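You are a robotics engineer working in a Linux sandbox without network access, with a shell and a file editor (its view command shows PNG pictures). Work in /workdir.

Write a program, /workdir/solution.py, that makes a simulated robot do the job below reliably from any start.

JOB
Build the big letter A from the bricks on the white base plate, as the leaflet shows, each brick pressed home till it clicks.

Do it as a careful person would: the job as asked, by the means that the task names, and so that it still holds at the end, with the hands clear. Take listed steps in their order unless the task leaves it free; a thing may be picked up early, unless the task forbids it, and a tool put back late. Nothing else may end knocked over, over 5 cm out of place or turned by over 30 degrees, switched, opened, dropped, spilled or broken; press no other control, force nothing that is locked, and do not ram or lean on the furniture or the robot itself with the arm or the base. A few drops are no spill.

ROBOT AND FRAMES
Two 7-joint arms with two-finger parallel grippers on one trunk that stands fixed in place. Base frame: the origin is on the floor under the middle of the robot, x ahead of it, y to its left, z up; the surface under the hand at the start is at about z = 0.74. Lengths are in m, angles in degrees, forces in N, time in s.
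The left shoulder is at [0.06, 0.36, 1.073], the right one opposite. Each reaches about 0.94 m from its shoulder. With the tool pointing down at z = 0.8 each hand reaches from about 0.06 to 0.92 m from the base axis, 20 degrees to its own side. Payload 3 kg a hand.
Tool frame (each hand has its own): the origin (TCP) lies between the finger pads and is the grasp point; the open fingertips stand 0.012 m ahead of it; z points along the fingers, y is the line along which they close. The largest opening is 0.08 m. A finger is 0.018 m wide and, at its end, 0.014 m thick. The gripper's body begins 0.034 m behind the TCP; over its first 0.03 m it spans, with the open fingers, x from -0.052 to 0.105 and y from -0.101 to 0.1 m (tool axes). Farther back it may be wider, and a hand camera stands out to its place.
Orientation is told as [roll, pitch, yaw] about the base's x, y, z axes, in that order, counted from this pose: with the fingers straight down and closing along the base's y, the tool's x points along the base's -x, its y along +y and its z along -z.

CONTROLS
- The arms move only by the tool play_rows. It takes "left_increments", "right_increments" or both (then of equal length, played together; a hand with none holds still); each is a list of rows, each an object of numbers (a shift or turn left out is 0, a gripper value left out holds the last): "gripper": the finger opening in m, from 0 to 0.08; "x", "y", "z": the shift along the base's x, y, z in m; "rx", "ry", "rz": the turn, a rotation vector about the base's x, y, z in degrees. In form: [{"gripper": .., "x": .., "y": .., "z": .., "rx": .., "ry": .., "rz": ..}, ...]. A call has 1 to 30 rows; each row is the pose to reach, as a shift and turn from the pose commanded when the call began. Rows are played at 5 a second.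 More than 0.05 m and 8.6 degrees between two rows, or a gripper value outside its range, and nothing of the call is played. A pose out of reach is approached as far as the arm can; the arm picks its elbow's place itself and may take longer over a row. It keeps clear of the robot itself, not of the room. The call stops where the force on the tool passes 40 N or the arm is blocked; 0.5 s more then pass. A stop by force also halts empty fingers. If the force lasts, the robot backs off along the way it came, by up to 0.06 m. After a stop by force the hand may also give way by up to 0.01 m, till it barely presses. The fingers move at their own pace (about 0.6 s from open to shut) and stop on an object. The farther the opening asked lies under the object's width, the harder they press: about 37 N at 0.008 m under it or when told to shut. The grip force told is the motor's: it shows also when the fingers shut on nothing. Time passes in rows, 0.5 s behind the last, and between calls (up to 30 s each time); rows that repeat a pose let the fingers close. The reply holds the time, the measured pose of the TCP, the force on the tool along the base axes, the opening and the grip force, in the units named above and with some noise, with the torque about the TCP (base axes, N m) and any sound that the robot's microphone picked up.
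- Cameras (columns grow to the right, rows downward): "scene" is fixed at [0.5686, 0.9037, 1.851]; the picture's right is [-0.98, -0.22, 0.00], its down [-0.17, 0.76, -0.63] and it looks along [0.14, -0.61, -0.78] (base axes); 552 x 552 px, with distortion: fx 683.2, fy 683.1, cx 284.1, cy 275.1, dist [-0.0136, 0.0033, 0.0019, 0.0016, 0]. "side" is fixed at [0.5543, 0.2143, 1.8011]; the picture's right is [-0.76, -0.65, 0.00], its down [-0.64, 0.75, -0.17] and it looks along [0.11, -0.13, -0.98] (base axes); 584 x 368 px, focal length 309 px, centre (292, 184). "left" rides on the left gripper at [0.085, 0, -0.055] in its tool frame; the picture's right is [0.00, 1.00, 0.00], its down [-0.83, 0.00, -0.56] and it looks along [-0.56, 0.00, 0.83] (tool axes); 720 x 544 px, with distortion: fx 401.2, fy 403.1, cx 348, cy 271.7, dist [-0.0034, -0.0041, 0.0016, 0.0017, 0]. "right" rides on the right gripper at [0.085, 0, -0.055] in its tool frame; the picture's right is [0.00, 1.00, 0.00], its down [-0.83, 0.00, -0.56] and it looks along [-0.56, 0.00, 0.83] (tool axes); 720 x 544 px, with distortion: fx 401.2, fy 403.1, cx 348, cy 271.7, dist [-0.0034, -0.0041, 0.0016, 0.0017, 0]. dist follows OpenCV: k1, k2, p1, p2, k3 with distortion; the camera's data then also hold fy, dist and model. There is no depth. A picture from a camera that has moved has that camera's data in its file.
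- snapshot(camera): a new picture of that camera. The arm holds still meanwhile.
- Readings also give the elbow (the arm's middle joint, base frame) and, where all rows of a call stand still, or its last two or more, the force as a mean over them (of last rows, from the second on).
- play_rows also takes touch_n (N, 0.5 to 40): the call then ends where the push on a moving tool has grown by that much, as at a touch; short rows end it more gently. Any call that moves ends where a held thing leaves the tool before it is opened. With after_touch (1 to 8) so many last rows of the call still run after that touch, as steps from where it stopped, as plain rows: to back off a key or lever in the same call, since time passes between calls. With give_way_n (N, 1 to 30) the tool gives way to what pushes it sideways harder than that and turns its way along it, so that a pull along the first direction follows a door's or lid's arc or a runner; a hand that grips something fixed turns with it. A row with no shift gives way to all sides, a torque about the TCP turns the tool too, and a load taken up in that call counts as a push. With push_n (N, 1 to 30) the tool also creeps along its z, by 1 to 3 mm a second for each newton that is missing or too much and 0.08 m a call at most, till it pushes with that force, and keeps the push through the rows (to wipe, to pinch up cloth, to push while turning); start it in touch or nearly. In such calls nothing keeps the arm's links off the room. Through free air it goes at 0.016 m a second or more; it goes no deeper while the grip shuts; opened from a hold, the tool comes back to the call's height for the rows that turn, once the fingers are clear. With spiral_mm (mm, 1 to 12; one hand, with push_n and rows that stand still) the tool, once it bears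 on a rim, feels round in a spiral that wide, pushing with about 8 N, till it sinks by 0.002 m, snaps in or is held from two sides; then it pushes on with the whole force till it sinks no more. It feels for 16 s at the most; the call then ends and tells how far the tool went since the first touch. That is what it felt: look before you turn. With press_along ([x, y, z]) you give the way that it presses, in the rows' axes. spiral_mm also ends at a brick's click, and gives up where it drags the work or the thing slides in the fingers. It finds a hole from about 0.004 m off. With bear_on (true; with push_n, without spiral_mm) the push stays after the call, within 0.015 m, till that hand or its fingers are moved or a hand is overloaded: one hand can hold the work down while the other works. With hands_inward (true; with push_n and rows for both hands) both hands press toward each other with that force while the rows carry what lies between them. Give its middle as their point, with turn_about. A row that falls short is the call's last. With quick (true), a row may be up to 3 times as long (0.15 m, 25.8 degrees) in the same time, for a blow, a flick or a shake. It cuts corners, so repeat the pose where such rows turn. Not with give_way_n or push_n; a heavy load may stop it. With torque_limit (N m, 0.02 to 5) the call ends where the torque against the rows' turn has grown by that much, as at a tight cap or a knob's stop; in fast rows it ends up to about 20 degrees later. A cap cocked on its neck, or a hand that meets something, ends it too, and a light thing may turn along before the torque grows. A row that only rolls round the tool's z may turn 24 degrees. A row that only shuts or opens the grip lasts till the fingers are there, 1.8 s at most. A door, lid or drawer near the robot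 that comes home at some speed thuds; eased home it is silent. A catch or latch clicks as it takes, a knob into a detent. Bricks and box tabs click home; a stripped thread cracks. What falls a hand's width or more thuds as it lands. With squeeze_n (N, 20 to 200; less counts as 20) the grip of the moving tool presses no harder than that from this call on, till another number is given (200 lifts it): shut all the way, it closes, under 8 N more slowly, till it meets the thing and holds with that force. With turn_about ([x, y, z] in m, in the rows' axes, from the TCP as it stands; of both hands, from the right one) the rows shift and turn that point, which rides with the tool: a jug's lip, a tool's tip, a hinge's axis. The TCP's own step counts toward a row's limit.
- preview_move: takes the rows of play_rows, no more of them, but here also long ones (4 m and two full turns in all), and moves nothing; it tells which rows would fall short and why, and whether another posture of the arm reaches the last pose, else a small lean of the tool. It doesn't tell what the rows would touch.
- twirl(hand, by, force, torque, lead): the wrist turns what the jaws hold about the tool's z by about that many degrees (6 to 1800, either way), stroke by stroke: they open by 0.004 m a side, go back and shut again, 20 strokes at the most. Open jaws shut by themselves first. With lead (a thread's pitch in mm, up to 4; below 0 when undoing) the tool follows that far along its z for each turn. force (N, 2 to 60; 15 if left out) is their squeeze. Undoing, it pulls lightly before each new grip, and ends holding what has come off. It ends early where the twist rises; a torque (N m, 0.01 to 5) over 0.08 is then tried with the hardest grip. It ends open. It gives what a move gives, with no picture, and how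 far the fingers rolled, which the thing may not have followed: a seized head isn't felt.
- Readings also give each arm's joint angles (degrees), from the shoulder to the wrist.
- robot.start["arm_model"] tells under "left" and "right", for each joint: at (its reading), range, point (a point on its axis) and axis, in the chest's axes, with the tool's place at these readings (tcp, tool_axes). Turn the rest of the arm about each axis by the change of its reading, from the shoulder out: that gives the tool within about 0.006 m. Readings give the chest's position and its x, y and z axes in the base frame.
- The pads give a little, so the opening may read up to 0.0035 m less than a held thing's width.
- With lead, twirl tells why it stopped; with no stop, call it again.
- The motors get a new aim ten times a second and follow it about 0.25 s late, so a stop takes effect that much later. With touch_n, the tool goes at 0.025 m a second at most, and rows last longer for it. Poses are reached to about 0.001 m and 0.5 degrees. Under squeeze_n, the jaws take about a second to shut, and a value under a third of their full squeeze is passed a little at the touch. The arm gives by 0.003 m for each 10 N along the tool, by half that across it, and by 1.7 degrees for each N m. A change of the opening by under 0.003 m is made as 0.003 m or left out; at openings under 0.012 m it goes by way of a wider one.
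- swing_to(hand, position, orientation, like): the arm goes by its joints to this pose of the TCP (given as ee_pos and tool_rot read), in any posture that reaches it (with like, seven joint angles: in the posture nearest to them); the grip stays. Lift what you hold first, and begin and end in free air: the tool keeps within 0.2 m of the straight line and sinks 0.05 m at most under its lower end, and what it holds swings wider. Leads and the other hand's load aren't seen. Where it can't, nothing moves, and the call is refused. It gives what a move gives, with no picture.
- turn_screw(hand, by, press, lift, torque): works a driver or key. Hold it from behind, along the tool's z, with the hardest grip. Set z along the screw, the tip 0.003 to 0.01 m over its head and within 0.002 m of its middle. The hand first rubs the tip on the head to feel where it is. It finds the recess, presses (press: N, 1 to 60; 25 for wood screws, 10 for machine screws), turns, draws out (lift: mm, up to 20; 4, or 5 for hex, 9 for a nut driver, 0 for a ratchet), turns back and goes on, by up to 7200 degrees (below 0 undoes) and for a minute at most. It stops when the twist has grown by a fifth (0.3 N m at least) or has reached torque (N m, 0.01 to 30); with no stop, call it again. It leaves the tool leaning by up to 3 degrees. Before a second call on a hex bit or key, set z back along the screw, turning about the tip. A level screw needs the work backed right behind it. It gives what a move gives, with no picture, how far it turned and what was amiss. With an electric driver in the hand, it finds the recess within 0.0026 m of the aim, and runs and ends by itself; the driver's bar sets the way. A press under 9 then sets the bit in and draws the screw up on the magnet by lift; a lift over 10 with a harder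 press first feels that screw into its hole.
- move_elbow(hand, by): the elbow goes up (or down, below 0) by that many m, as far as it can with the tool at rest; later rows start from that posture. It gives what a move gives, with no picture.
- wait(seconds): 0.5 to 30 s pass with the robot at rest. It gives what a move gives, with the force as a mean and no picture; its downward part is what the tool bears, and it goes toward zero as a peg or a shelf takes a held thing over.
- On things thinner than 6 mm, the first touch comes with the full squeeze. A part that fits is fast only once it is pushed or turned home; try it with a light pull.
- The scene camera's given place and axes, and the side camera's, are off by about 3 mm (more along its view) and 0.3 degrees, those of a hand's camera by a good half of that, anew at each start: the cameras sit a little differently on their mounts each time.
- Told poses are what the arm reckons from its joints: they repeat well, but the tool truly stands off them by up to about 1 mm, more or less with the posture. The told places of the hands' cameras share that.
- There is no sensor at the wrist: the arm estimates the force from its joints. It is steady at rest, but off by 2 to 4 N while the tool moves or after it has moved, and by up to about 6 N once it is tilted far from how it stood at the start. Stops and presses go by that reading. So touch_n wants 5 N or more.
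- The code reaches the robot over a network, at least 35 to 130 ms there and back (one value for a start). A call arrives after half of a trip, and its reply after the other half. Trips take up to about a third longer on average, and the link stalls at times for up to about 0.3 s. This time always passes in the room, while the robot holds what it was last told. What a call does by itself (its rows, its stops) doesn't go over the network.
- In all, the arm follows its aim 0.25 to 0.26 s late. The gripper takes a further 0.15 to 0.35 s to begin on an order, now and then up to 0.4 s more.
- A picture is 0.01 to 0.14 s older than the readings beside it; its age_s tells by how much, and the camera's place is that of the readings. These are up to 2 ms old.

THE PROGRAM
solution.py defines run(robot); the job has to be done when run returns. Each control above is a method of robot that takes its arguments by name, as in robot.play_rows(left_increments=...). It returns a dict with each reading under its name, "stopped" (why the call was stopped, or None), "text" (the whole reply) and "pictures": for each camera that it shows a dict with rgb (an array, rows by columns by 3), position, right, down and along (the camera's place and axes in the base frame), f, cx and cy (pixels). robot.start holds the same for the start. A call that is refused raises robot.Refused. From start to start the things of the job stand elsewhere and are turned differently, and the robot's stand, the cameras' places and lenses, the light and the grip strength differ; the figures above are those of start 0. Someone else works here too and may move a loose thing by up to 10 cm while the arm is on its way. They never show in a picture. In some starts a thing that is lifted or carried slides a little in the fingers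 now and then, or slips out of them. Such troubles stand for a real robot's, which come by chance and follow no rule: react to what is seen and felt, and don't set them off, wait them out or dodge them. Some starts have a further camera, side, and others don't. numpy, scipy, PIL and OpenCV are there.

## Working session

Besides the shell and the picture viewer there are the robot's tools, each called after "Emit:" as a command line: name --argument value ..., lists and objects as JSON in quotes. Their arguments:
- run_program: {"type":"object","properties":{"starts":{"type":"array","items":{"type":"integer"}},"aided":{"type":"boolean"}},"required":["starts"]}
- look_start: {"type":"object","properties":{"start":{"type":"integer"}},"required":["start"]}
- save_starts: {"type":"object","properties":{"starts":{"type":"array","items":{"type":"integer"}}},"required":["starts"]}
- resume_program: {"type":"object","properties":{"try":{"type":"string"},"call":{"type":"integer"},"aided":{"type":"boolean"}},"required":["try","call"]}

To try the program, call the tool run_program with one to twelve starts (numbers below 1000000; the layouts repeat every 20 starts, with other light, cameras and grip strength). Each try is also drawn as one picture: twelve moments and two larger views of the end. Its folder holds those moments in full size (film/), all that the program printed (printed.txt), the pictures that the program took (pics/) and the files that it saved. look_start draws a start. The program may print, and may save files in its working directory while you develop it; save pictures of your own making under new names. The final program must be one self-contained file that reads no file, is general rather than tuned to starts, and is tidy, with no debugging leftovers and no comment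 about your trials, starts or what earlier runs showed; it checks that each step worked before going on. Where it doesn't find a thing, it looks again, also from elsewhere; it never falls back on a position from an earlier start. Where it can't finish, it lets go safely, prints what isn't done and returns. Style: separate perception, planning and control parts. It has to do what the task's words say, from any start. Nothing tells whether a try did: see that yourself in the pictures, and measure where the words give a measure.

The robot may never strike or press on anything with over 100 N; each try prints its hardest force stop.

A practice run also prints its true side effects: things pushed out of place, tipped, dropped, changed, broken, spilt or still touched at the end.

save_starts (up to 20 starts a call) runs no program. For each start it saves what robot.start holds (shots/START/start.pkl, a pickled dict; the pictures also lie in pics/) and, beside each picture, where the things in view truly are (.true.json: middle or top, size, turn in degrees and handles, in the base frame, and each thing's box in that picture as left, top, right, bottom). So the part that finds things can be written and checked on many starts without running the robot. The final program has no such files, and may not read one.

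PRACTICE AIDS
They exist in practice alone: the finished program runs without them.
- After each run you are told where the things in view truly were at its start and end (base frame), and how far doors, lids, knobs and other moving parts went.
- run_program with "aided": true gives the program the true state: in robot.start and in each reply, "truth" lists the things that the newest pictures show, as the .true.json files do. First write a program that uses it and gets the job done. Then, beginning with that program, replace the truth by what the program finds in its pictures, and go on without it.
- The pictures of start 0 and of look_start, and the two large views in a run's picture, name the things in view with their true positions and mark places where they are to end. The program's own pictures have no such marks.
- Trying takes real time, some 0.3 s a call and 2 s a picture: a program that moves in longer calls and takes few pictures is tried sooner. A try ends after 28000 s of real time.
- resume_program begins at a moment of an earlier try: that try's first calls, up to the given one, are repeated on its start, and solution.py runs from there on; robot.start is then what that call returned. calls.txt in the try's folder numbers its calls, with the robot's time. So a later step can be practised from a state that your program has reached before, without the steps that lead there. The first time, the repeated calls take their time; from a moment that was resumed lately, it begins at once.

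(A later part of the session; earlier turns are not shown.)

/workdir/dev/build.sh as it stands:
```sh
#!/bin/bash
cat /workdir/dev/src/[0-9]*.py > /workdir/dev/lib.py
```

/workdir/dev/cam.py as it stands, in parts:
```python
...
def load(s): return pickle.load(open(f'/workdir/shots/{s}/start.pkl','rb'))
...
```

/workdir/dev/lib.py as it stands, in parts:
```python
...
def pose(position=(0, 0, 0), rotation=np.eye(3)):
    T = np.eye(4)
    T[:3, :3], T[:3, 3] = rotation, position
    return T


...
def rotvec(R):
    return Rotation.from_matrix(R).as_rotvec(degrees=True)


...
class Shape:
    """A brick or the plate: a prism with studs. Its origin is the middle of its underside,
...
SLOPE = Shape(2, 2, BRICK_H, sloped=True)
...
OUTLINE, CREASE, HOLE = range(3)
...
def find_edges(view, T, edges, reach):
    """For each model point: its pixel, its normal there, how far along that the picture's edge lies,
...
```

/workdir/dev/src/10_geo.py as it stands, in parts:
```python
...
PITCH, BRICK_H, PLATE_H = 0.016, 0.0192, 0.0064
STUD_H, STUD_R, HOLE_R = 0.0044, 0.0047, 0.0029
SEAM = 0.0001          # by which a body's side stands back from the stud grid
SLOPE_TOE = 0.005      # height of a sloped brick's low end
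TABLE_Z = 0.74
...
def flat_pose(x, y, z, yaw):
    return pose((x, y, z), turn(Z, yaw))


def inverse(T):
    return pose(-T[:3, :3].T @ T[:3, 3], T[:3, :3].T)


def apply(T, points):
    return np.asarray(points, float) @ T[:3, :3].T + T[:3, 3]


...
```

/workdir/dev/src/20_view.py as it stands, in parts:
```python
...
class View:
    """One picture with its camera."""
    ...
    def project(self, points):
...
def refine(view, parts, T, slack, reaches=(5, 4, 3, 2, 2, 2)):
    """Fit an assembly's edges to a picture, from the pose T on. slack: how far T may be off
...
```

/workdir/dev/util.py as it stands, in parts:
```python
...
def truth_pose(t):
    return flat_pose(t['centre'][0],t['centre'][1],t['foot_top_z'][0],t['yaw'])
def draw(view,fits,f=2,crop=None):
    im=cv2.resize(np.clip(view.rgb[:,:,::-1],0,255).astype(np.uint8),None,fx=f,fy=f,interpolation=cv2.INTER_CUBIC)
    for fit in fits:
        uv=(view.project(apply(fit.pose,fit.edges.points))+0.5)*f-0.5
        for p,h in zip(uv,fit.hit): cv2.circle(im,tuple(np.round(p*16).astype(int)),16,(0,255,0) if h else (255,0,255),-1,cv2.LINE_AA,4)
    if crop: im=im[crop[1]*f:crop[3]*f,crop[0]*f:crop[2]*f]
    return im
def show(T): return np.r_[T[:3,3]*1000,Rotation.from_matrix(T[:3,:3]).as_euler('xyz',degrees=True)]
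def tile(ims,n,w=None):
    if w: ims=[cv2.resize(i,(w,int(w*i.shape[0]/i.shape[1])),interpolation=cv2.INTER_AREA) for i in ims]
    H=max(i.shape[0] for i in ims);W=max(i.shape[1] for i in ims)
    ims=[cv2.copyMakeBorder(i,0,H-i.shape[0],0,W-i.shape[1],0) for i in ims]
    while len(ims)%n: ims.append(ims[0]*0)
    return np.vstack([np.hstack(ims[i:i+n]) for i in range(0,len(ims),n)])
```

Emit:
run_program --starts '[20,21,22,23,24,25,26,27,28,29]' --aided true

```text
start 20: the program ran to its end; ended at 25 s after 20 calls; force stops 0; side effects: none; picture: runs/006_start20/film.png
truly, at the start (base frame, m): white base plate middle [0.741, 0.083, 0.745], turned 36.0 degrees; blue two-by-three brick middle [0.707, -0.214, 0.757], turned -108.0 degrees; blue two-by-three brick middle [0.641, -0.117, 0.757], turned -95.0 degrees; orange two-by-three brick middle [0.709, -0.314, 0.757], turned -117.0 degrees; orange two-by-three brick middle [0.582, 0.445, 0.757], turned -90.0 degrees; red two-by-three brick middle [0.625, -0.197, 0.757], turned -103.0 degrees; red two-by-three brick middle [0.724, -0.134, 0.757], turned -95.0 degrees; green two-by-three brick middle [0.676, 0.287, 0.757], turned -81.0 degrees; green two-by-three brick middle [0.587, 0.363, 0.757], turned -82.0 degrees; yellow two-by-ten brick middle [0.753, 0.406, 0.757], turned -87.0 degrees; blue two-by-three brick middle [0.671, 0.369, 0.757], turned -86.0 degrees; blue two-by-three brick middle [0.666, 0.451, 0.757], turned -84.0 degrees; orange two-by-three brick middle [0.773, -0.311, 0.757], turned -108.0 degrees; orange two-by-three brick middle [0.608, -0.277, 0.757], turned -101.0 degrees; pink two-by-six brick middle [0.799, -0.184, 0.757], turned -105.0 degrees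; pink two-by-two sloped brick middle [0.592, 0.282, 0.757], turned -81.0 degrees
truly, at the end (base frame, m): white base plate middle [0.741, 0.083, 0.745], turned 36.0 degrees; blue two-by-three brick middle [0.707, -0.214, 0.757], turned -108.0 degrees; blue two-by-three brick middle [0.641, -0.117, 0.757], turned -95.0 degrees; orange two-by-three brick middle [0.709, -0.314, 0.757], turned -117.0 degrees; orange two-by-three brick middle [0.582, 0.445, 0.757], turned -90.0 degrees; red two-by-three brick middle [0.625, -0.197, 0.757], turned -103.0 degrees; red two-by-three brick middle [0.724, -0.134, 0.757], turned -95.0 degrees; green two-by-three brick middle [0.676, 0.287, 0.757], turned -81.0 degrees; green two-by-three brick middle [0.587, 0.363, 0.757], turned -82.0 degrees; yellow two-by-ten brick middle [0.753, 0.406, 0.757], turned -87.0 degrees; blue two-by-three brick middle [0.671, 0.369, 0.757], turned -86.0 degrees; blue two-by-three brick middle [0.666, 0.451, 0.757], turned -84.0 degrees; orange two-by-three brick middle [0.773, -0.311, 0.757], turned -108.0 degrees; orange two-by-three brick middle [0.608, -0.277, 0.757], turned -101.0 degrees; pink two-by-six brick middle [0.799, -0.184, 0.757], turned -105.0 degrees; pink two-by-two sloped brick middle [0.592, 0.282, 0.757], turned -81.0 degrees
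real 15.198271751403809

start 21: the program ran to its end; ended at 24 s after 20 calls; force stops 0; side effects: none; picture: runs/006_start21/film.png
truly, at the start (base frame, m): white base plate middle [0.658, 0.074, 0.745], turned -151.0 degrees; blue two-by-three brick middle [0.572, -0.203, 0.757], turned -15.0 degrees; blue two-by-three brick middle [0.475, -0.146, 0.757], turned -78.0 degrees; orange two-by-three brick middle [0.572, -0.302, 0.757], turned -83.0 degrees; orange two-by-three brick middle [0.494, 0.431, 0.757], turned -73.0 degrees; red two-by-three brick middle [0.482, -0.228, 0.757], turned -86.0 degrees; red two-by-three brick middle [0.559, -0.139, 0.757], turned -79.0 degrees; green two-by-three brick middle [0.63, 0.308, 0.757], turned -64.0 degrees; green two-by-three brick middle [0.523, 0.355, 0.757], turned -64.0 degrees; yellow two-by-ten brick middle [0.669, 0.444, 0.757], turned -70.0 degrees; blue two-by-three brick middle [0.587, 0.385, 0.757], turned -96.0 degrees; blue two-by-three brick middle [0.572, 0.461, 0.757], turned -67.0 degrees; orange two-by-three brick middle [0.656, -0.295, 0.757], turned -91.0 degrees; orange two-by-three brick middle [0.489, -0.309, 0.757], turned -84.0 degrees; pink two-by-six brick middle [0.645, -0.166, 0.757], turned -88.0 degrees; pink two-by-two sloped brick middle [0.552, 0.278, 0.757], turned -64.0 degrees
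truly, at the end (base frame, m): white base plate middle [0.658, 0.074, 0.745], turned -151.0 degrees; blue two-by-three brick middle [0.572, -0.203, 0.757], turned -15.0 degrees; blue two-by-three brick middle [0.505, -0.152, 0.757], turned -79.0 degrees; orange two-by-three brick middle [0.572, -0.302, 0.757], turned -83.0 degrees; orange two-by-three brick middle [0.494, 0.431, 0.757], turned -73.0 degrees; red two-by-three brick middle [0.482, -0.228, 0.757], turned -86.0 degrees; red two-by-three brick middle [0.559, -0.139, 0.757], turned -79.0 degrees; green two-by-three brick middle [0.63, 0.308, 0.757], turned -64.0 degrees; green two-by-three brick middle [0.523, 0.355, 0.757], turned -64.0 degrees; yellow two-by-ten brick middle [0.669, 0.444, 0.757], turned -70.0 degrees; blue two-by-three brick middle [0.587, 0.385, 0.757], turned -96.0 degrees; blue two-by-three brick middle [0.572, 0.461, 0.757], turned -67.0 degrees; orange two-by-three brick middle [0.656, -0.295, 0.757], turned -91.0 degrees; orange two-by-three brick middle [0.489, -0.309, 0.757], turned -84.0 degrees; pink two-by-six brick middle [0.645, -0.166, 0.757], turned -88.0 degrees; pink two-by-two sloped brick middle [0.552, 0.278, 0.757], turned -64.0 degrees
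real 14.395740270614624

start 22: the program ran to its end; ended at 26 s after 20 calls; force stops 0; side effects: none; picture: runs/006_start22/film.png
truly, at the start (base frame, m): white base plate middle [0.612, -0.014, 0.745], turned 160.0 degrees; blue two-by-three brick middle [0.514, -0.294, 0.757], turned -11.0 degrees; blue two-by-three brick middle [0.445, -0.192, 0.757], turned -84.0 degrees; orange two-by-three brick middle [0.547, -0.355, 0.757], turned 131.0 degrees; orange two-by-three brick middle [0.475, 0.436, 0.757], turned -101.0 degrees; red two-by-three brick middle [0.443, -0.274, 0.757], turned -92.0 degrees; red two-by-three brick middle [0.529, -0.194, 0.757], turned -85.0 degrees; green two-by-three brick middle [0.537, 0.262, 0.757], turned -92.0 degrees; green two-by-three brick middle [0.465, 0.355, 0.757], turned -93.0 degrees; yellow two-by-ten brick middle [0.635, 0.364, 0.757], turned -98.0 degrees; blue two-by-three brick middle [0.563, 0.369, 0.757], turned 173.0 degrees; blue two-by-three brick middle [0.559, 0.425, 0.757], turned -95.0 degrees; orange two-by-three brick middle [0.609, -0.36, 0.757], turned -97.0 degrees; orange two-by-three brick middle [0.441, -0.356, 0.757], turned -90.0 degrees; pink two-by-six brick middle [0.612, -0.23, 0.757], turned -94.0 degrees; pink two-by-two sloped brick middle [0.454, 0.273, 0.757], turned -92.0 degrees
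truly, at the end (base frame, m): white base plate middle [0.612, -0.014, 0.745], turned 160.0 degrees; blue two-by-three brick middle [0.514, -0.294, 0.757], turned -11.0 degrees; blue two-by-three brick middle [0.445, -0.192, 0.757], turned -84.0 degrees; orange two-by-three brick middle [0.547, -0.355, 0.757], turned 131.0 degrees; orange two-by-three brick middle [0.475, 0.436, 0.757], turned -101.0 degrees; red two-by-three brick middle [0.443, -0.274, 0.757], turned -92.0 degrees; red two-by-three brick middle [0.529, -0.194, 0.757], turned -85.0 degrees; green two-by-three brick middle [0.537, 0.262, 0.757], turned -92.0 degrees; green two-by-three brick middle [0.465, 0.355, 0.757], turned -93.0 degrees; yellow two-by-ten brick middle [0.635, 0.364, 0.757], turned -98.0 degrees; blue two-by-three brick middle [0.563, 0.369, 0.757], turned 173.0 degrees; blue two-by-three brick middle [0.559, 0.425, 0.757], turned -95.0 degrees; orange two-by-three brick middle [0.609, -0.36, 0.757], turned -97.0 degrees; orange two-by-three brick middle [0.441, -0.356, 0.757], turned -90.0 degrees; pink two-by-six brick middle [0.612, -0.23, 0.757], turned -94.0 degrees; pink two-by-two sloped brick middle [0.454, 0.273, 0.757], turned -92.0 degrees
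real 17.45926809310913

start 23: the program ran to its end; ended at 23 s after 20 calls; force stops 0; side effects: none; picture: runs/006_start23/film.png
truly, at the start (base frame, m): white base plate middle [0.606, -0.004, 0.745], turned -26.0 degrees; blue two-by-three brick middle [0.497, -0.267, 0.757], turned -117.0 degrees; blue two-by-three brick middle [0.456, -0.183, 0.757], turned -93.0 degrees; orange two-by-three brick middle [0.493, -0.349, 0.757], turned 103.0 degrees; orange two-by-three brick middle [0.461, 0.41, 0.757], turned -87.0 degrees; red two-by-three brick middle [0.442, -0.263, 0.757], turned -101.0 degrees; red two-by-three brick middle [0.539, -0.197, 0.757], turned -93.0 degrees; green two-by-three brick middle [0.564, 0.257, 0.757], turned -78.0 degrees; green two-by-three brick middle [0.471, 0.328, 0.757], turned -78.0 degrees; yellow two-by-ten brick middle [0.634, 0.38, 0.757], turned -84.0 degrees; blue two-by-three brick middle [0.538, 0.344, 0.757], turned -175.0 degrees; blue two-by-three brick middle [0.544, 0.419, 0.757], turned -81.0 degrees; orange two-by-three brick middle [0.594, -0.373, 0.757], turned -106.0 degrees; orange two-by-three brick middle [0.428, -0.344, 0.757], turned -99.0 degrees; pink two-by-six brick middle [0.616, -0.245, 0.757], turned -103.0 degrees; pink two-by-two sloped brick middle [0.48, 0.247, 0.757], turned -78.0 degrees
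truly, at the end (base frame, m): white base plate middle [0.606, -0.004, 0.745], turned -26.0 degrees; blue two-by-three brick middle [0.497, -0.267, 0.757], turned -117.0 degrees; blue two-by-three brick middle [0.456, -0.183, 0.757], turned -93.0 degrees; orange two-by-three brick middle [0.493, -0.349, 0.757], turned 103.0 degrees; orange two-by-three brick middle [0.461, 0.41, 0.757], turned -87.0 degrees; red two-by-three brick middle [0.442, -0.263, 0.757], turned -101.0 degrees; red two-by-three brick middle [0.539, -0.197, 0.757], turned -93.0 degrees; green two-by-three brick middle [0.564, 0.257, 0.757], turned -78.0 degrees; green two-by-three brick middle [0.471, 0.328, 0.757], turned -78.0 degrees; yellow two-by-ten brick middle [0.634, 0.38, 0.757], turned -84.0 degrees; blue two-by-three brick middle [0.538, 0.344, 0.757], turned -175.0 degrees; blue two-by-three brick middle [0.544, 0.419, 0.757], turned -81.0 degrees; orange two-by-three brick middle [0.594, -0.373, 0.757], turned -106.0 degrees; orange two-by-three brick middle [0.428, -0.344, 0.757], turned -99.0 degrees; pink two-by-six brick middle [0.616, -0.245, 0.757], turned -103.0 degrees; pink two-by-two sloped brick middle [0.48, 0.247, 0.757], turned -78.0 degrees
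real 13.836843252182007

start 24: the program ran to its end; ended at 24 s after 20 calls; force stops 0; side effects: none; picture: runs/006_start24/film.png
truly, at the start (base frame, m): white base plate middle [0.595, 0.007, 0.745], turned -150.0 degrees; blue two-by-three brick middle [0.542, -0.326, 0.757], turned 16.0 degrees; blue two-by-three brick middle [0.478, -0.25, 0.757], turned -78.0 degrees; orange two-by-three brick middle [0.576, -0.424, 0.757], turned 98.0 degrees; orange two-by-three brick middle [0.481, 0.358, 0.757], turned -82.0 degrees; red two-by-three brick middle [0.485, -0.332, 0.757], turned -86.0 degrees; red two-by-three brick middle [0.561, -0.243, 0.757], turned -78.0 degrees; green two-by-three brick middle [0.598, 0.215, 0.757], turned -72.0 degrees; green two-by-three brick middle [0.498, 0.277, 0.757], turned -73.0 degrees; yellow two-by-ten brick middle [0.656, 0.344, 0.757], turned -78.0 degrees; blue two-by-three brick middle [0.581, 0.295, 0.757], turned -78.0 degrees; blue two-by-three brick middle [0.563, 0.375, 0.757], turned -76.0 degrees; orange two-by-three brick middle [0.659, -0.399, 0.757], turned -91.0 degrees; orange two-by-three brick middle [0.492, -0.413, 0.757], turned -84.0 degrees; pink two-by-six brick middle [0.648, -0.269, 0.757], turned -88.0 degrees; pink two-by-two sloped brick middle [0.515, 0.197, 0.757], turned -73.0 degrees
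truly, at the end (base frame, m): white base plate middle [0.595, 0.007, 0.745], turned -150.0 degrees; blue two-by-three brick middle [0.542, -0.326, 0.757], turned 16.0 degrees; blue two-by-three brick middle [0.478, -0.25, 0.757], turned -78.0 degrees; orange two-by-three brick middle [0.576, -0.424, 0.757], turned 98.0 degrees; orange two-by-three brick middle [0.481, 0.358, 0.757], turned -82.0 degrees; red two-by-three brick middle [0.485, -0.332, 0.757], turned -86.0 degrees; red two-by-three brick middle [0.561, -0.243, 0.757], turned -78.0 degrees; green two-by-three brick middle [0.598, 0.215, 0.757], turned -72.0 degrees; green two-by-three brick middle [0.498, 0.277, 0.757], turned -73.0 degrees; yellow two-by-ten brick middle [0.656, 0.344, 0.757], turned -78.0 degrees; blue two-by-three brick middle [0.581, 0.295, 0.757], turned -78.0 degrees; blue two-by-three brick middle [0.563, 0.375, 0.757], turned -76.0 degrees; orange two-by-three brick middle [0.659, -0.399, 0.757], turned -91.0 degrees; orange two-by-three brick middle [0.492, -0.413, 0.757], turned -84.0 degrees; pink two-by-six brick middle [0.648, -0.269, 0.757], turned -88.0 degrees; pink two-by-two sloped brick middle [0.544, 0.207, 0.757], turned -76.0 degrees
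real 16.86583638191223

start 25: the program ran to its end; ended at 23 s after 20 calls; force stops 0; side effects: none; picture: runs/006_start25/film.png
truly, at the start (base frame, m): white base plate middle [0.489, -0.069, 0.745], turned -149.0 degrees; blue two-by-three brick middle [0.435, -0.339, 0.757], turned 170.0 degrees; blue two-by-three brick middle [0.383, -0.244, 0.757], turned -84.0 degrees; orange two-by-three brick middle [0.463, -0.41, 0.757], turned -89.0 degrees; orange two-by-three brick middle [0.398, 0.317, 0.757], turned -78.0 degrees; red two-by-three brick middle [0.381, -0.326, 0.757], turned -92.0 degrees; red two-by-three brick middle [0.467, -0.246, 0.757], turned -85.0 degrees; green two-by-three brick middle [0.524, 0.183, 0.757], turned -68.0 degrees; green two-by-three brick middle [0.42, 0.238, 0.757], turned -69.0 degrees; yellow two-by-ten brick middle [0.573, 0.315, 0.757], turned -74.0 degrees; blue two-by-three brick middle [0.501, 0.261, 0.757], turned -74.0 degrees; blue two-by-three brick middle [0.478, 0.34, 0.757], turned -71.0 degrees; orange two-by-three brick middle [0.547, -0.412, 0.757], turned -97.0 degrees; orange two-by-three brick middle [0.379, -0.408, 0.757], turned -91.0 degrees; pink two-by-six brick middle [0.55, -0.282, 0.757], turned -94.0 degrees; pink two-by-two sloped brick middle [0.443, 0.159, 0.757], turned -69.0 degrees
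truly, at the end (base frame, m): white base plate middle [0.489, -0.069, 0.745], turned -149.0 degrees; blue two-by-three brick middle [0.435, -0.339, 0.757], turned 170.0 degrees; blue two-by-three brick middle [0.383, -0.244, 0.757], turned -84.0 degrees; orange two-by-three brick middle [0.463, -0.41, 0.757], turned -89.0 degrees; orange two-by-three brick middle [0.398, 0.317, 0.757], turned -78.0 degrees; red two-by-three brick middle [0.381, -0.326, 0.757], turned -92.0 degrees; red two-by-three brick middle [0.467, -0.246, 0.757], turned -85.0 degrees; green two-by-three brick middle [0.524, 0.183, 0.757], turned -68.0 degrees; green two-by-three brick middle [0.42, 0.238, 0.757], turned -69.0 degrees; yellow two-by-ten brick middle [0.573, 0.315, 0.757], turned -74.0 degrees; blue two-by-three brick middle [0.501, 0.261, 0.757], turned -74.0 degrees; blue two-by-three brick middle [0.478, 0.34, 0.757], turned -71.0 degrees; orange two-by-three brick middle [0.547, -0.412, 0.757], turned -97.0 degrees; orange two-by-three brick middle [0.379, -0.408, 0.757], turned -91.0 degrees; pink two-by-six brick middle [0.55, -0.282, 0.757], turned -94.0 degrees; pink two-by-two sloped brick middle [0.443, 0.159, 0.757], turned -69.0 degrees
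real 16.07459831237793

start 26: the program ran to its end; ended at 25 s after 20 calls; force stops 0; side effects: none; picture: runs/006_start26/film.png
truly, at the start (base frame, m): white base plate middle [0.64, 0.041, 0.745], turned 162.0 degrees; blue two-by-three brick middle [0.647, -0.278, 0.757], turned -100.0 degrees; blue two-by-three brick middle [0.568, -0.191, 0.757], turned -87.0 degrees; orange two-by-three brick middle [0.665, -0.349, 0.757], turned 12.0 degrees; orange two-by-three brick middle [0.571, 0.393, 0.757], turned -93.0 degrees; red two-by-three brick middle [0.563, -0.273, 0.757], turned -94.0 degrees; red two-by-three brick middle [0.652, -0.197, 0.757], turned -87.0 degrees; green two-by-three brick middle [0.656, 0.23, 0.757], turned -84.0 degrees; green two-by-three brick middle [0.572, 0.311, 0.757], turned -85.0 degrees; yellow two-by-ten brick middle [0.739, 0.345, 0.757], turned -90.0 degrees; blue two-by-three brick middle [0.683, 0.323, 0.757], turned 18.0 degrees; blue two-by-three brick middle [0.655, 0.394, 0.757], turned -87.0 degrees; orange two-by-three brick middle [0.725, -0.366, 0.757], turned -100.0 degrees; orange two-by-three brick middle [0.558, -0.355, 0.757], turned -93.0 degrees; pink two-by-six brick middle [0.733, -0.236, 0.757], turned -97.0 degrees; pink two-by-two sloped brick middle [0.572, 0.229, 0.757], turned -84.0 degrees
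truly, at the end (base frame, m): white base plate middle [0.64, 0.041, 0.745], turned 162.0 degrees; blue two-by-three brick middle [0.647, -0.278, 0.757], turned -100.0 degrees; blue two-by-three brick middle [0.568, -0.191, 0.757], turned -87.0 degrees; orange two-by-three brick middle [0.665, -0.349, 0.757], turned 12.0 degrees; orange two-by-three brick middle [0.571, 0.393, 0.757], turned -93.0 degrees; red two-by-three brick middle [0.563, -0.273, 0.757], turned -94.0 degrees; red two-by-three brick middle [0.652, -0.197, 0.757], turned -87.0 degrees; green two-by-three brick middle [0.656, 0.23, 0.757], turned -84.0 degrees; green two-by-three brick middle [0.572, 0.311, 0.757], turned -85.0 degrees; yellow two-by-ten brick middle [0.739, 0.345, 0.757], turned -90.0 degrees; blue two-by-three brick middle [0.683, 0.323, 0.757], turned 18.0 degrees; blue two-by-three brick middle [0.655, 0.394, 0.757], turned -87.0 degrees; orange two-by-three brick middle [0.725, -0.366, 0.757], turned -100.0 degrees; orange two-by-three brick middle [0.558, -0.355, 0.757], turned -93.0 degrees; pink two-by-six brick middle [0.733, -0.236, 0.757], turned -97.0 degrees; pink two-by-two sloped brick middle [0.572, 0.229, 0.757], turned -84.0 degrees
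real 16.548524856567383

start 27: the program ran to its end; ended at 23 s after 20 calls; force stops 0; side effects: none; picture: runs/006_start27/film.png
truly, at the start (base frame, m): white base plate middle [0.576, -0.041, 0.745], turned -14.0 degrees; blue two-by-three brick middle [0.581, -0.36, 0.757], turned -106.0 degrees; blue two-by-three brick middle [0.513, -0.265, 0.757], turned -93.0 degrees; orange two-by-three brick middle [0.567, -0.441, 0.757], turned -98.0 degrees; orange two-by-three brick middle [0.499, 0.296, 0.757], turned -82.0 degrees; red two-by-three brick middle [0.499, -0.345, 0.757], turned -101.0 degrees; red two-by-three brick middle [0.596, -0.279, 0.757], turned -93.0 degrees; green two-by-three brick middle [0.614, 0.153, 0.757], turned -73.0 degrees; green two-by-three brick middle [0.515, 0.216, 0.757], turned -74.0 degrees; yellow two-by-ten brick middle [0.673, 0.281, 0.757], turned -79.0 degrees; blue two-by-three brick middle [0.587, 0.228, 0.757], turned 40.0 degrees; blue two-by-three brick middle [0.581, 0.313, 0.757], turned -76.0 degrees; orange two-by-three brick middle [0.65, -0.455, 0.757], turned -106.0 degrees; orange two-by-three brick middle [0.484, -0.426, 0.757], turned -99.0 degrees; pink two-by-six brick middle [0.672, -0.327, 0.757], turned -103.0 degrees; pink two-by-two sloped brick middle [0.532, 0.136, 0.757], turned -73.0 degrees
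truly, at the end (base frame, m): white base plate middle [0.576, -0.041, 0.745], turned -14.0 degrees; blue two-by-three brick middle [0.581, -0.36, 0.757], turned -106.0 degrees; blue two-by-three brick middle [0.513, -0.265, 0.757], turned -93.0 degrees; orange two-by-three brick middle [0.567, -0.441, 0.757], turned -98.0 degrees; orange two-by-three brick middle [0.499, 0.296, 0.757], turned -82.0 degrees; red two-by-three brick middle [0.499, -0.345, 0.757], turned -101.0 degrees; red two-by-three brick middle [0.596, -0.279, 0.757], turned -93.0 degrees; green two-by-three brick middle [0.614, 0.153, 0.757], turned -73.0 degrees; green two-by-three brick middle [0.515, 0.216, 0.757], turned -74.0 degrees; yellow two-by-ten brick middle [0.673, 0.281, 0.757], turned -79.0 degrees; blue two-by-three brick middle [0.587, 0.228, 0.757], turned 40.0 degrees; blue two-by-three brick middle [0.581, 0.313, 0.757], turned -76.0 degrees; orange two-by-three brick middle [0.65, -0.455, 0.757], turned -106.0 degrees; orange two-by-three brick middle [0.484, -0.426, 0.757], turned -99.0 degrees; pink two-by-six brick middle [0.672, -0.327, 0.757], turned -103.0 degrees; pink two-by-two sloped brick middle [0.532, 0.136, 0.757], turned -73.0 degrees
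real 16.58896017074585

start 28: the program ran to its end; ended at 25 s after 20 calls; force stops 0; side effects: none; picture: runs/006_start28/film.png
truly, at the start (base frame, m): white base plate middle [0.626, 0.004, 0.745], turned -95.0 degrees; blue two-by-three brick middle [0.581, -0.28, 0.757], turned -90.0 degrees; blue two-by-three brick middle [0.489, -0.207, 0.757], turned -77.0 degrees; orange two-by-three brick middle [0.59, -0.361, 0.757], turned -82.0 degrees; orange two-by-three brick middle [0.483, 0.403, 0.757], turned -99.0 degrees; red two-by-three brick middle [0.498, -0.288, 0.757], turned -85.0 degrees; red two-by-three brick middle [0.573, -0.198, 0.757], turned -77.0 degrees; green two-by-three brick middle [0.553, 0.232, 0.757], turned -89.0 degrees; green two-by-three brick middle [0.476, 0.321, 0.757], turned -90.0 degrees; yellow two-by-ten brick middle [0.647, 0.339, 0.757], turned -95.0 degrees; blue two-by-three brick middle [0.565, 0.323, 0.757], turned -89.0 degrees; blue two-by-three brick middle [0.567, 0.396, 0.757], turned -92.0 degrees; orange two-by-three brick middle [0.673, -0.352, 0.757], turned -90.0 degrees; orange two-by-three brick middle [0.506, -0.37, 0.757], turned -83.0 degrees; pink two-by-six brick middle [0.66, -0.223, 0.757], turned -87.0 degrees; pink two-by-two sloped brick middle [0.47, 0.239, 0.757], turned -90.0 degrees
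truly, at the end (base frame, m): white base plate middle [0.626, 0.004, 0.745], turned -95.0 degrees; blue two-by-three brick middle [0.581, -0.28, 0.757], turned -90.0 degrees; blue two-by-three brick middle [0.489, -0.207, 0.757], turned -77.0 degrees; orange two-by-three brick middle [0.59, -0.361, 0.757], turned -82.0 degrees; orange two-by-three brick middle [0.483, 0.403, 0.757], turned -99.0 degrees; red two-by-three brick middle [0.498, -0.288, 0.757], turned -85.0 degrees; red two-by-three brick middle [0.573, -0.198, 0.757], turned -77.0 degrees; green two-by-three brick middle [0.553, 0.232, 0.757], turned -89.0 degrees; green two-by-three brick middle [0.476, 0.321, 0.757], turned -90.0 degrees; yellow two-by-ten brick middle [0.647, 0.339, 0.757], turned -95.0 degrees; blue two-by-three brick middle [0.565, 0.323, 0.757], turned -89.0 degrees; blue two-by-three brick middle [0.567, 0.396, 0.757], turned -92.0 degrees; orange two-by-three brick middle [0.673, -0.352, 0.757], turned -90.0 degrees; orange two-by-three brick middle [0.506, -0.37, 0.757], turned -83.0 degrees; pink two-by-six brick middle [0.66, -0.223, 0.757], turned -87.0 degrees; pink two-by-two sloped brick middle [0.47, 0.239, 0.757], turned -90.0 degrees
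real 16.08577871322632

start 29: the program ran to its end; ended at 25 s after 20 calls; force stops 0; side effects: none; picture: runs/006_start29/film.png
truly, at the start (base frame, m): white base plate middle [0.67, 0.035, 0.745], turned -145.0 degrees; blue two-by-three brick middle [0.566, -0.274, 0.757], turned 84.0 degrees; blue two-by-three brick middle [0.488, -0.201, 0.757], turned -81.0 degrees; orange two-by-three brick middle [0.577, -0.363, 0.757], turned -86.0 degrees; orange two-by-three brick middle [0.531, 0.436, 0.757], turned -104.0 degrees; red two-by-three brick middle [0.49, -0.283, 0.757], turned -89.0 degrees; red two-by-three brick middle [0.572, -0.199, 0.757], turned -82.0 degrees; green two-by-three brick middle [0.586, 0.26, 0.757], turned -94.0 degrees; green two-by-three brick middle [0.517, 0.355, 0.757], turned -95.0 degrees; yellow two-by-ten brick middle [0.688, 0.358, 0.757], turned -100.0 degrees; blue two-by-three brick middle [0.6, 0.341, 0.757], turned -100.0 degrees; blue two-by-three brick middle [0.614, 0.421, 0.757], turned -97.0 degrees; orange two-by-three brick middle [0.661, -0.36, 0.757], turned -94.0 degrees; orange two-by-three brick middle [0.493, -0.365, 0.757], turned -87.0 degrees; pink two-by-six brick middle [0.657, -0.23, 0.757], turned -91.0 degrees; pink two-by-two sloped brick middle [0.503, 0.274, 0.757], turned -95.0 degrees
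truly, at the end (base frame, m): white base plate middle [0.67, 0.035, 0.745], turned -145.0 degrees; blue two-by-three brick middle [0.566, -0.274, 0.757], turned 84.0 degrees; blue two-by-three brick middle [0.488, -0.201, 0.757], turned -81.0 degrees; orange two-by-three brick middle [0.577, -0.363, 0.757], turned -86.0 degrees; orange two-by-three brick middle [0.531, 0.436, 0.757], turned -104.0 degrees; red two-by-three brick middle [0.49, -0.283, 0.757], turned -89.0 degrees; red two-by-three brick middle [0.572, -0.199, 0.757], turned -82.0 degrees; green two-by-three brick middle [0.586, 0.26, 0.757], turned -94.0 degrees; green two-by-three brick middle [0.517, 0.355, 0.757], turned -95.0 degrees; yellow two-by-ten brick middle [0.688, 0.358, 0.757], turned -100.0 degrees; blue two-by-three brick middle [0.6, 0.341, 0.757], turned -100.0 degrees; blue two-by-three brick middle [0.614, 0.421, 0.757], turned -97.0 degrees; orange two-by-three brick middle [0.661, -0.36, 0.757], turned -94.0 degrees; orange two-by-three brick middle [0.493, -0.365, 0.757], turned -87.0 degrees; pink two-by-six brick middle [0.657, -0.23, 0.757], turned -91.0 degrees; pink two-by-two sloped brick middle [0.503, 0.274, 0.757], turned -95.0 degrees
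real 15.859675884246826
```

```bash
cd /workdir/dev; cat > t2.py <<'E'
from util import *
ims=[];sl=[]
for s in range(20,30):
    L=pickle.load(open(f'/workdir/runs/006_start{s}/log.pkl','rb'))
    if s in(20,25,27): ims+= [e['pic']['rgb'][:,:,::-1] for e in L if e['tag'] in('survey','plate')]
    e=[e for e in L if 'sloped' in e['tag']][0]
    v=View(e['pic']); t=min(e['truth'],key=lambda t:np.linalg.norm(np.array(t['centre'][:2])-e['p'][:2]))
    best=None
    for dy in (0,90,180,270):
        T=truth_pose(t)@flat_pose(0,0,0,dy)
        f=refine(v,[(SLOPE,np.eye(4))],T,[.01,.01,.01,5,5,5],(10,8,6,5,4,3,2,2,2))
        if best is None or f.hit.mean()>best[0].hit.mean(): best=(f,dy,T)
    f,dy,T=best
    print(s,t['centre'],t['yaw'],dy,show(f.pose)-show(T),f.hit.mean())
    c=v.project(apply(f.pose,SLOPE.centre)).astype(int)
    sl.append(draw(v,[f],2,(c[0]-80,c[1]-75,c[0]+80,c[1]+75)))
cv2.imwrite('a.png',tile(ims,3,530)); cv2.imwrite('b.png',tile(sl,5))
E
python3 t2.py
```

```text
20 [0.592, 0.282, 0.757] -81.0 0 [ 1.35  2.63  2.63  0.34 -2.63  0.01] 0.8777777777777778
21 [0.552, 0.278, 0.757] -64.0 0 [ 1.84 -2.72 -2.52  0.18 -2.47  0.23] 0.7965116279069767
22 [0.454, 0.273, 0.757] -92.0 0 [-1.02 -0.1   0.86  0.4  -2.34 -0.04] 0.8488372093023255
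23 [0.48, 0.247, 0.757] -78.0 0 [ 1.45 -1.2  -0.38  0.41 -2.28  0.44] 0.872093023255814
24 [0.544, 0.207, 0.757] -76.0 0 [ 1.25  0.44  0.87 -0.44 -2.23  0.21] 0.7487179487179487
25 [0.443, 0.159, 0.757] -69.0 0 [ 1.11 -0.82 -1.51  0.24 -2.65  0.29] 0.813953488372093
26 [0.572, 0.229, 0.757] -84.0 0 [ 0.26 -1.99 -2.24  0.06 -2.16  0.02] 0.8604651162790697
27 [0.532, 0.136, 0.757] -73.0 0 [ 0.11 -3.66  1.14  0.01 -2.73  0.07] 0.8837209302325582
28 [0.47, 0.239, 0.757] -90.0 0 [ 1.49 -2.47 -3.04  0.36 -2.12  0.2 ] 0.8313953488372093
29 [0.503, 0.274, 0.757] -95.0 0 [-1.48 -0.3  -1.37 -0.34 -2.43  0.6 ] 0.8313953488372093
```

View /workdir/dev/a.png

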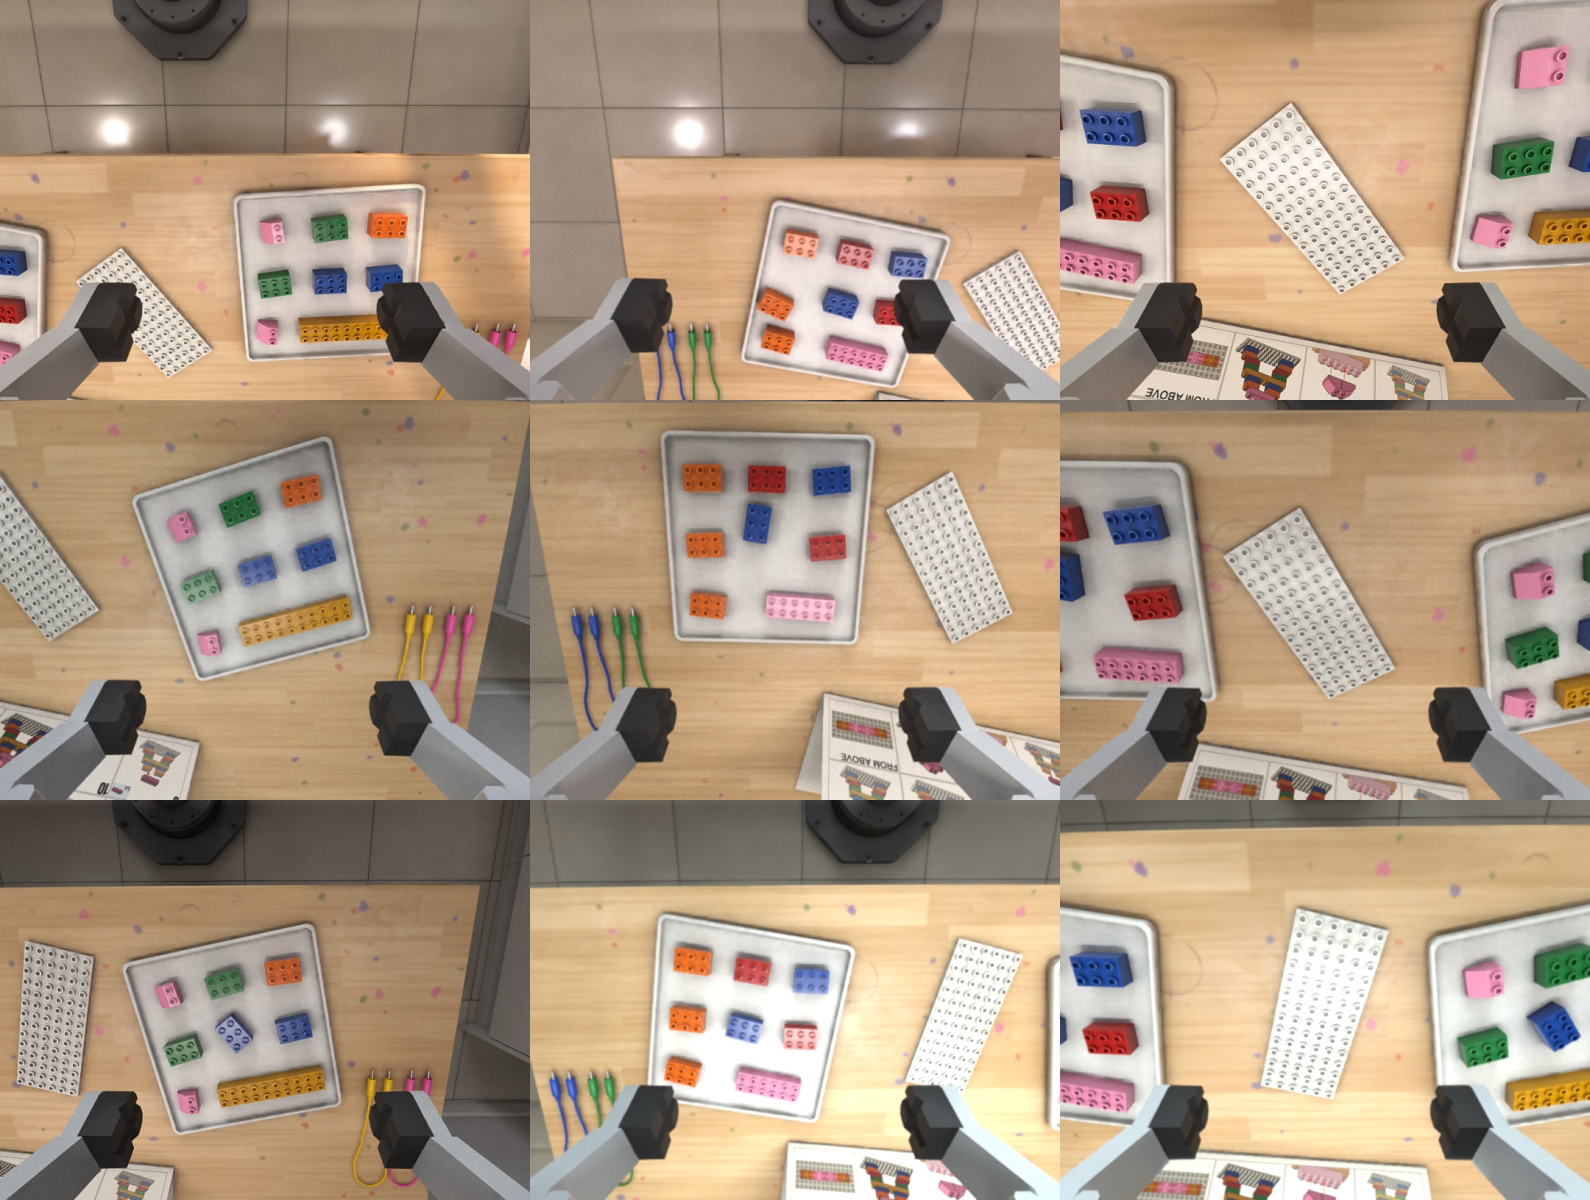

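View /workdir/dev/b.png

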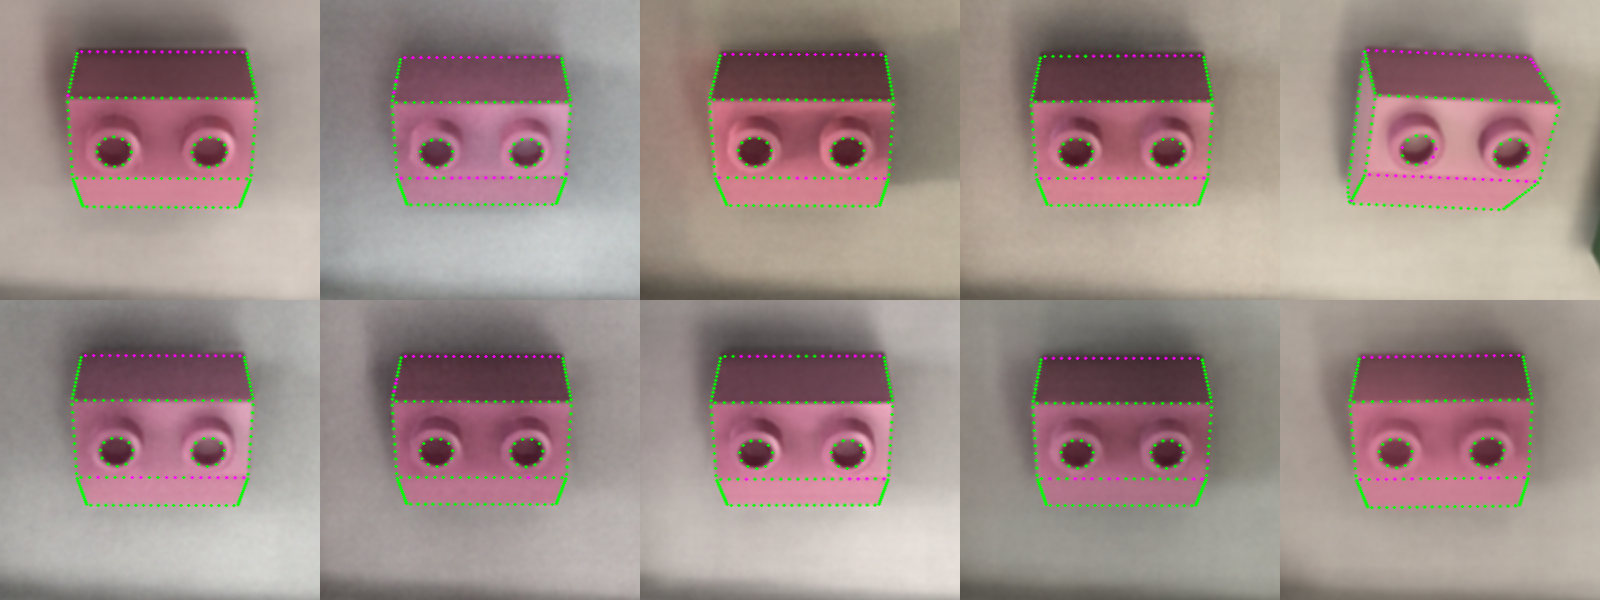

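```bash
cd /workdir/dev; cat > t3.py <<'E'
from util import *
import lib
data=[]
for f in sorted(glob.glob('/workdir/runs/006_start*/log.pkl'))+['/workdir/runs/005_start15/log.pkl']:
    for e in pickle.load(open(f,'rb')):
        if e['tag'].startswith('look'):
            t=min(e['truth'],key=lambda t:np.linalg.norm(np.array(t['centre'][:2])-e['p'][:2]))
        elif e['tag']=='plate': t=[t for t in e['truth'] if 'plate' in t['name']][0]
        else: continue
        data.append([View(e['pic']),t['name'],truth_pose(t),truth_pose(t)])
def mk(name):
    return lib.Shape(14,6,lib.PLATE_H) if 'plate' in name else lib.Shape(2,2,lib.BRICK_H,True) if 'sloped' in name else lib.Shape(3 if 'three' in name else 6 if 'six' in name else 10,2,lib.BRICK_H)
for d in data: d[2]=refine(d[0],[(mk(d[1]),np.eye(4))],d[2],[.01,.01,.01,5,5,5],(10,8,6,5,4,3,2,2,2)).pose
def cost(sel):
    out=[];tl=[]
    for v,n,T,T0 in data:
        if not sel(n): continue
        f=refine(v,[(mk(n),np.eye(4))],T,[.01,.01,.01,5,5,5],(3,2,2,2))
        _,_,o,s=find_edges(v,f.pose,f.edges,2)
        h=f.edges.kinds==HOLE; hb=np.median(o[h]); o[h]-=hb
        out.append(np.sum(s*np.log1p((o/0.4)**2))/s.sum())
        tl.append(np.r_[rotvec(f.pose[:3,:3]@T0[:3,:3].T)@v.pose[:3,0],hb,(f.pose[2,3]-T0[2,3])*1e3])
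    return np.r_[np.mean(out)*100,np.mean(tl,0),np.std(tl,0)[0]]
brick=lambda n:'plate' not in n and 'sloped' not in n
for name,vals,sel in [('STUD_H',[.0038,.004,.0042,.0044,.0046,.0048],brick),('SEAM',[0,.0001,.0002,.0003],brick),('BRICK_H',[.0188,.019,.0192,.0194],brick),('HOLE_R',[.0027,.0029,.003,.0031],brick),('SLOPE_TOE',[.005,.0055,.006,.0064,.007],lambda n:'sloped' in n),('PLATE_H',[.0056,.006,.0064,.0068],lambda n:'plate' in n),('STUD_H',[.004,.0042,.0044,.0046,.0048],lambda n:'plate' in n)]:
    old=getattr(lib,name)
    for v in vals:
        setattr(lib,name,v); print(name,v,cost(sel))
    setattr(lib,name,old)
E
python3 t3.py
```

```text
STUD_H 0.0038 [55.37  0.26 -0.09 -0.8   1.67]
STUD_H 0.004 [48.3   0.2  -0.11 -0.86  1.66]
STUD_H 0.0042 [44.21  0.14 -0.12 -0.99  1.7 ]
STUD_H 0.0044 [43.17  0.05 -0.15 -1.16  1.72]
STUD_H 0.0046 [46.63 -0.04 -0.17 -1.33  1.73]
STUD_H 0.0048 [52.75 -0.17 -0.17 -1.49  1.8 ]
SEAM 0 [50.05  0.04 -0.11 -1.65  1.71]
SEAM 0.0001 [43.17  0.05 -0.15 -1.16  1.72]
SEAM 0.0002 [40.6   0.09 -0.17 -0.69  1.74]
SEAM 0.0003 [43.35  0.12 -0.19 -0.2   1.72]
BRICK_H 0.0188 [46.93  0.24 -0.15 -0.57  1.69]
BRICK_H 0.019 [44.34  0.15 -0.13 -0.86  1.72]
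BRICK_H 0.0192 [43.17  0.05 -0.15 -1.16  1.72]
BRICK_H 0.0194 [42.96 -0.05 -0.15 -1.44  1.74]
HOLE_R 0.0027 [43.29  0.07  0.33 -1.14  1.73]
HOLE_R 0.0029 [43.17  0.05 -0.15 -1.16  1.72]
HOLE_R 0.003 [43.15  0.04 -0.38 -1.16  1.72]
HOLE_R 0.0031 [43.1   0.04 -0.59 -1.17  1.71]
SLOPE_TOE 0.005 [68.39 -2.45 -0.01 -0.86  0.2 ]
SLOPE_TOE 0.0055 [63.54 -1.85  0.01 -0.91  0.21]
SLOPE_TOE 0.006 [53.43 -1.19  0.02 -0.91  0.23]
SLOPE_TOE 0.0064 [45.41 -0.7   0.04 -0.98  0.23]
SLOPE_TOE 0.007 [39.41 -0.12  0.08 -1.42  0.17]
PLATE_H 0.0056 [23.71  0.07 -0.39  0.22  0.13]
PLATE_H 0.006 [24.4   0.07 -0.39 -0.18  0.13]
PLATE_H 0.0064 [25.28  0.07 -0.39 -0.57  0.13]
PLATE_H 0.0068 [26.24  0.07 -0.39 -0.96  0.13]
STUD_H 0.004 [27.71  0.12 -0.38 -0.2   0.15]
STUD_H 0.0042 [26.18  0.09 -0.39 -0.39  0.14]
STUD_H 0.0044 [25.28  0.07 -0.39 -0.57  0.13]
STUD_H 0.0046 [24.93  0.04 -0.39 -0.74  0.12]
STUD_H 0.0048 [25.1   0.01 -0.39 -0.91  0.11]
```

```bash
cd /workdir/dev; sed -i 's/^SEAM = 0.0001 /SEAM = 0.0002 /; s/^SLOPE_TOE = 0.005 /SLOPE_TOE = 0.007 /; s/0.0044, 0.0047, 0.0029/0.0043, 0.0047, 0.0028/' src/10_geo.py; ./build.sh; python3 - <<'E'
s=open('t3.py').read()
s=s.replace("def cost(sel):","data=[d for d in data if np.linalg.norm(rotvec(d[2][:3,:3]@d[3][:3,:3].T))<2]\ndef cost(sel):")
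i=s.index("for name,vals,sel"); j=s.index("]:\n",i)
s=s[:i]+"for name,vals,sel in [('STUD_H',[.0041,.0042,.0043,.0044,.0045],brick),('SEAM',[.00015,.0002,.00025],brick),('BRICK_H',[.019,.0191,.0192,.0193],brick),('SLOPE_TOE',[.0068,.007,.0072,.0075],lambda n:'sloped' in n)"+s[j:]
exec(s)
E
```

```text
STUD_H 0.0041 [36.31 -0.14  0.16 -0.39  0.17]
STUD_H 0.0042 [35.71 -0.17  0.15 -0.49  0.17]
STUD_H 0.0043 [35.56 -0.2   0.14 -0.59  0.17]
STUD_H 0.0044 [36.75 -0.25  0.13 -0.7   0.17]
STUD_H 0.0045 [39.14 -0.3   0.12 -0.79  0.19]
SEAM 0.00015 [36.96 -0.22  0.15 -0.82  0.17]
SEAM 0.0002 [35.56 -0.2   0.14 -0.59  0.17]
SEAM 0.00025 [35.51 -0.19  0.12 -0.36  0.18]
BRICK_H 0.019 [35.96 -0.1   0.14 -0.29  0.18]
BRICK_H 0.0191 [35.65 -0.15  0.14 -0.44  0.18]
BRICK_H 0.0192 [35.56 -0.2   0.14 -0.59  0.17]
BRICK_H 0.0193 [35.91 -0.26  0.13 -0.74  0.17]
SLOPE_TOE 0.0068 [35.8  -0.36  0.26 -0.46  0.18]
SLOPE_TOE 0.007 [35.59 -0.19  0.28 -0.63  0.17]
SLOPE_TOE 0.0072 [36.19 -0.03  0.31 -0.82  0.15]
SLOPE_TOE 0.0075 [38.75  0.22  0.34 -1.08  0.16]
```

```bash
cd /workdir/dev; sed -i 's/^SLOPE_TOE = 0.007 /SLOPE_TOE = 0.0071/; s/0.0043, 0.0047, 0.0028/0.0042, 0.0047, 0.0028/' src/10_geo.py; ./build.sh; cat > t4.py <<'E'
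from util import *
R0=np.diag([-1.,1,-1])
for s in (0,1,2,3,7,12):
    st=pickle.load(open(f'/workdir/shots/{s}/start.pkl','rb'))
    for h in('left','right'):
        v=View(st['pictures'][h]); T=pose(st[h+'_ee_pos'],Rotation.from_euler('xyz',st[h+'_tool_rot'],degrees=True).as_matrix()@R0)
        M=inverse(T)@v.pose
        print(s,h,show(M),v.f,v.c,v.size,v.dist*100)
L=pickle.load(open(f'/workdir/runs/006_start25/log.pkl','rb'))
im=L[0]['pic']['rgb'][:,:,::-1]
g=(255*(im/255.)**0.6).astype(np.uint8)
a=cv2.resize(g[364:544,0:240],None,fx=3,fy=3,interpolation=cv2.INTER_CUBIC);b=cv2.resize(g[364:544,480:720],None,fx=3,fy=3,interpolation=cv2.INTER_CUBIC)
cv2.imwrite('a.png',np.hstack([a,b]))
E
python3 t4.py
```

```text
0 left [ 85.1   -0.35 -54.95 -34.2    0.05  90.  ] [401.2 403.1] [348.  271.7] [720 544] [-0.34 -0.41  0.16  0.17  0.  ]
0 right [ 84.8    0.6  -54.7  -34.26  -0.    89.99] [401.2 403.1] [348.  271.7] [720 544] [-0.34 -0.41  0.16  0.17  0.  ]
1 left [ 85.     0.15 -54.8  -34.13   0.09  89.95] [401.2 403.1] [348.  271.7] [720 544] [-0.34 -0.41  0.16  0.17  0.  ]
1 right [ 85.7   -0.4  -54.7  -34.14   0.07  89.98] [401.2 403.1] [348.  271.7] [720 544] [-0.34 -0.41  0.16  0.17  0.  ]
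2 left [ 85.19   0.14 -54.7  -34.17   0.1   90.  ] [401.2 403.1] [348.  271.7] [720 544] [-0.34 -0.41  0.16  0.17  0.  ]
2 right [ 84.8   -0.5  -54.75 -34.18   0.06  90.05] [401.2 403.1] [348.  271.7] [720 544] [-0.34 -0.41  0.16  0.17  0.  ]
3 left [ 85.1   -0.25 -54.85 -34.24   0.02  89.93] [401.2 403.1] [348.  271.7] [720 544] [-0.34 -0.41  0.16  0.17  0.  ]
3 right [ 85.1    0.3  -55.1  -34.18   0.02  89.98] [401.2 403.1] [348.  271.7] [720 544] [-0.34 -0.41  0.16  0.17  0.  ]
7 left [ 85.1    0.2  -54.7  -34.15  -0.06  90.13] [401.2 403.1] [348.  271.7] [720 544] [-0.34 -0.41  0.16  0.17  0.  ]
7 right [ 85.2   -0.65 -54.55 -34.18  -0.06  90.09] [401.2 403.1] [348.  271.7] [720 544] [-0.34 -0.41  0.16  0.17  0.  ]
12 left [ 85.3   -0.05 -54.8  -34.25   0.09  90.05] [401.2 403.1] [348.  271.7] [720 544] [-0.34 -0.41  0.16  0.17  0.  ]
12 right [ 84.8    0.3  -54.8  -34.27   0.02  90.01] [401.2 403.1] [348.  271.7] [720 544] [-0.34 -0.41  0.16  0.17  0.  ]
```

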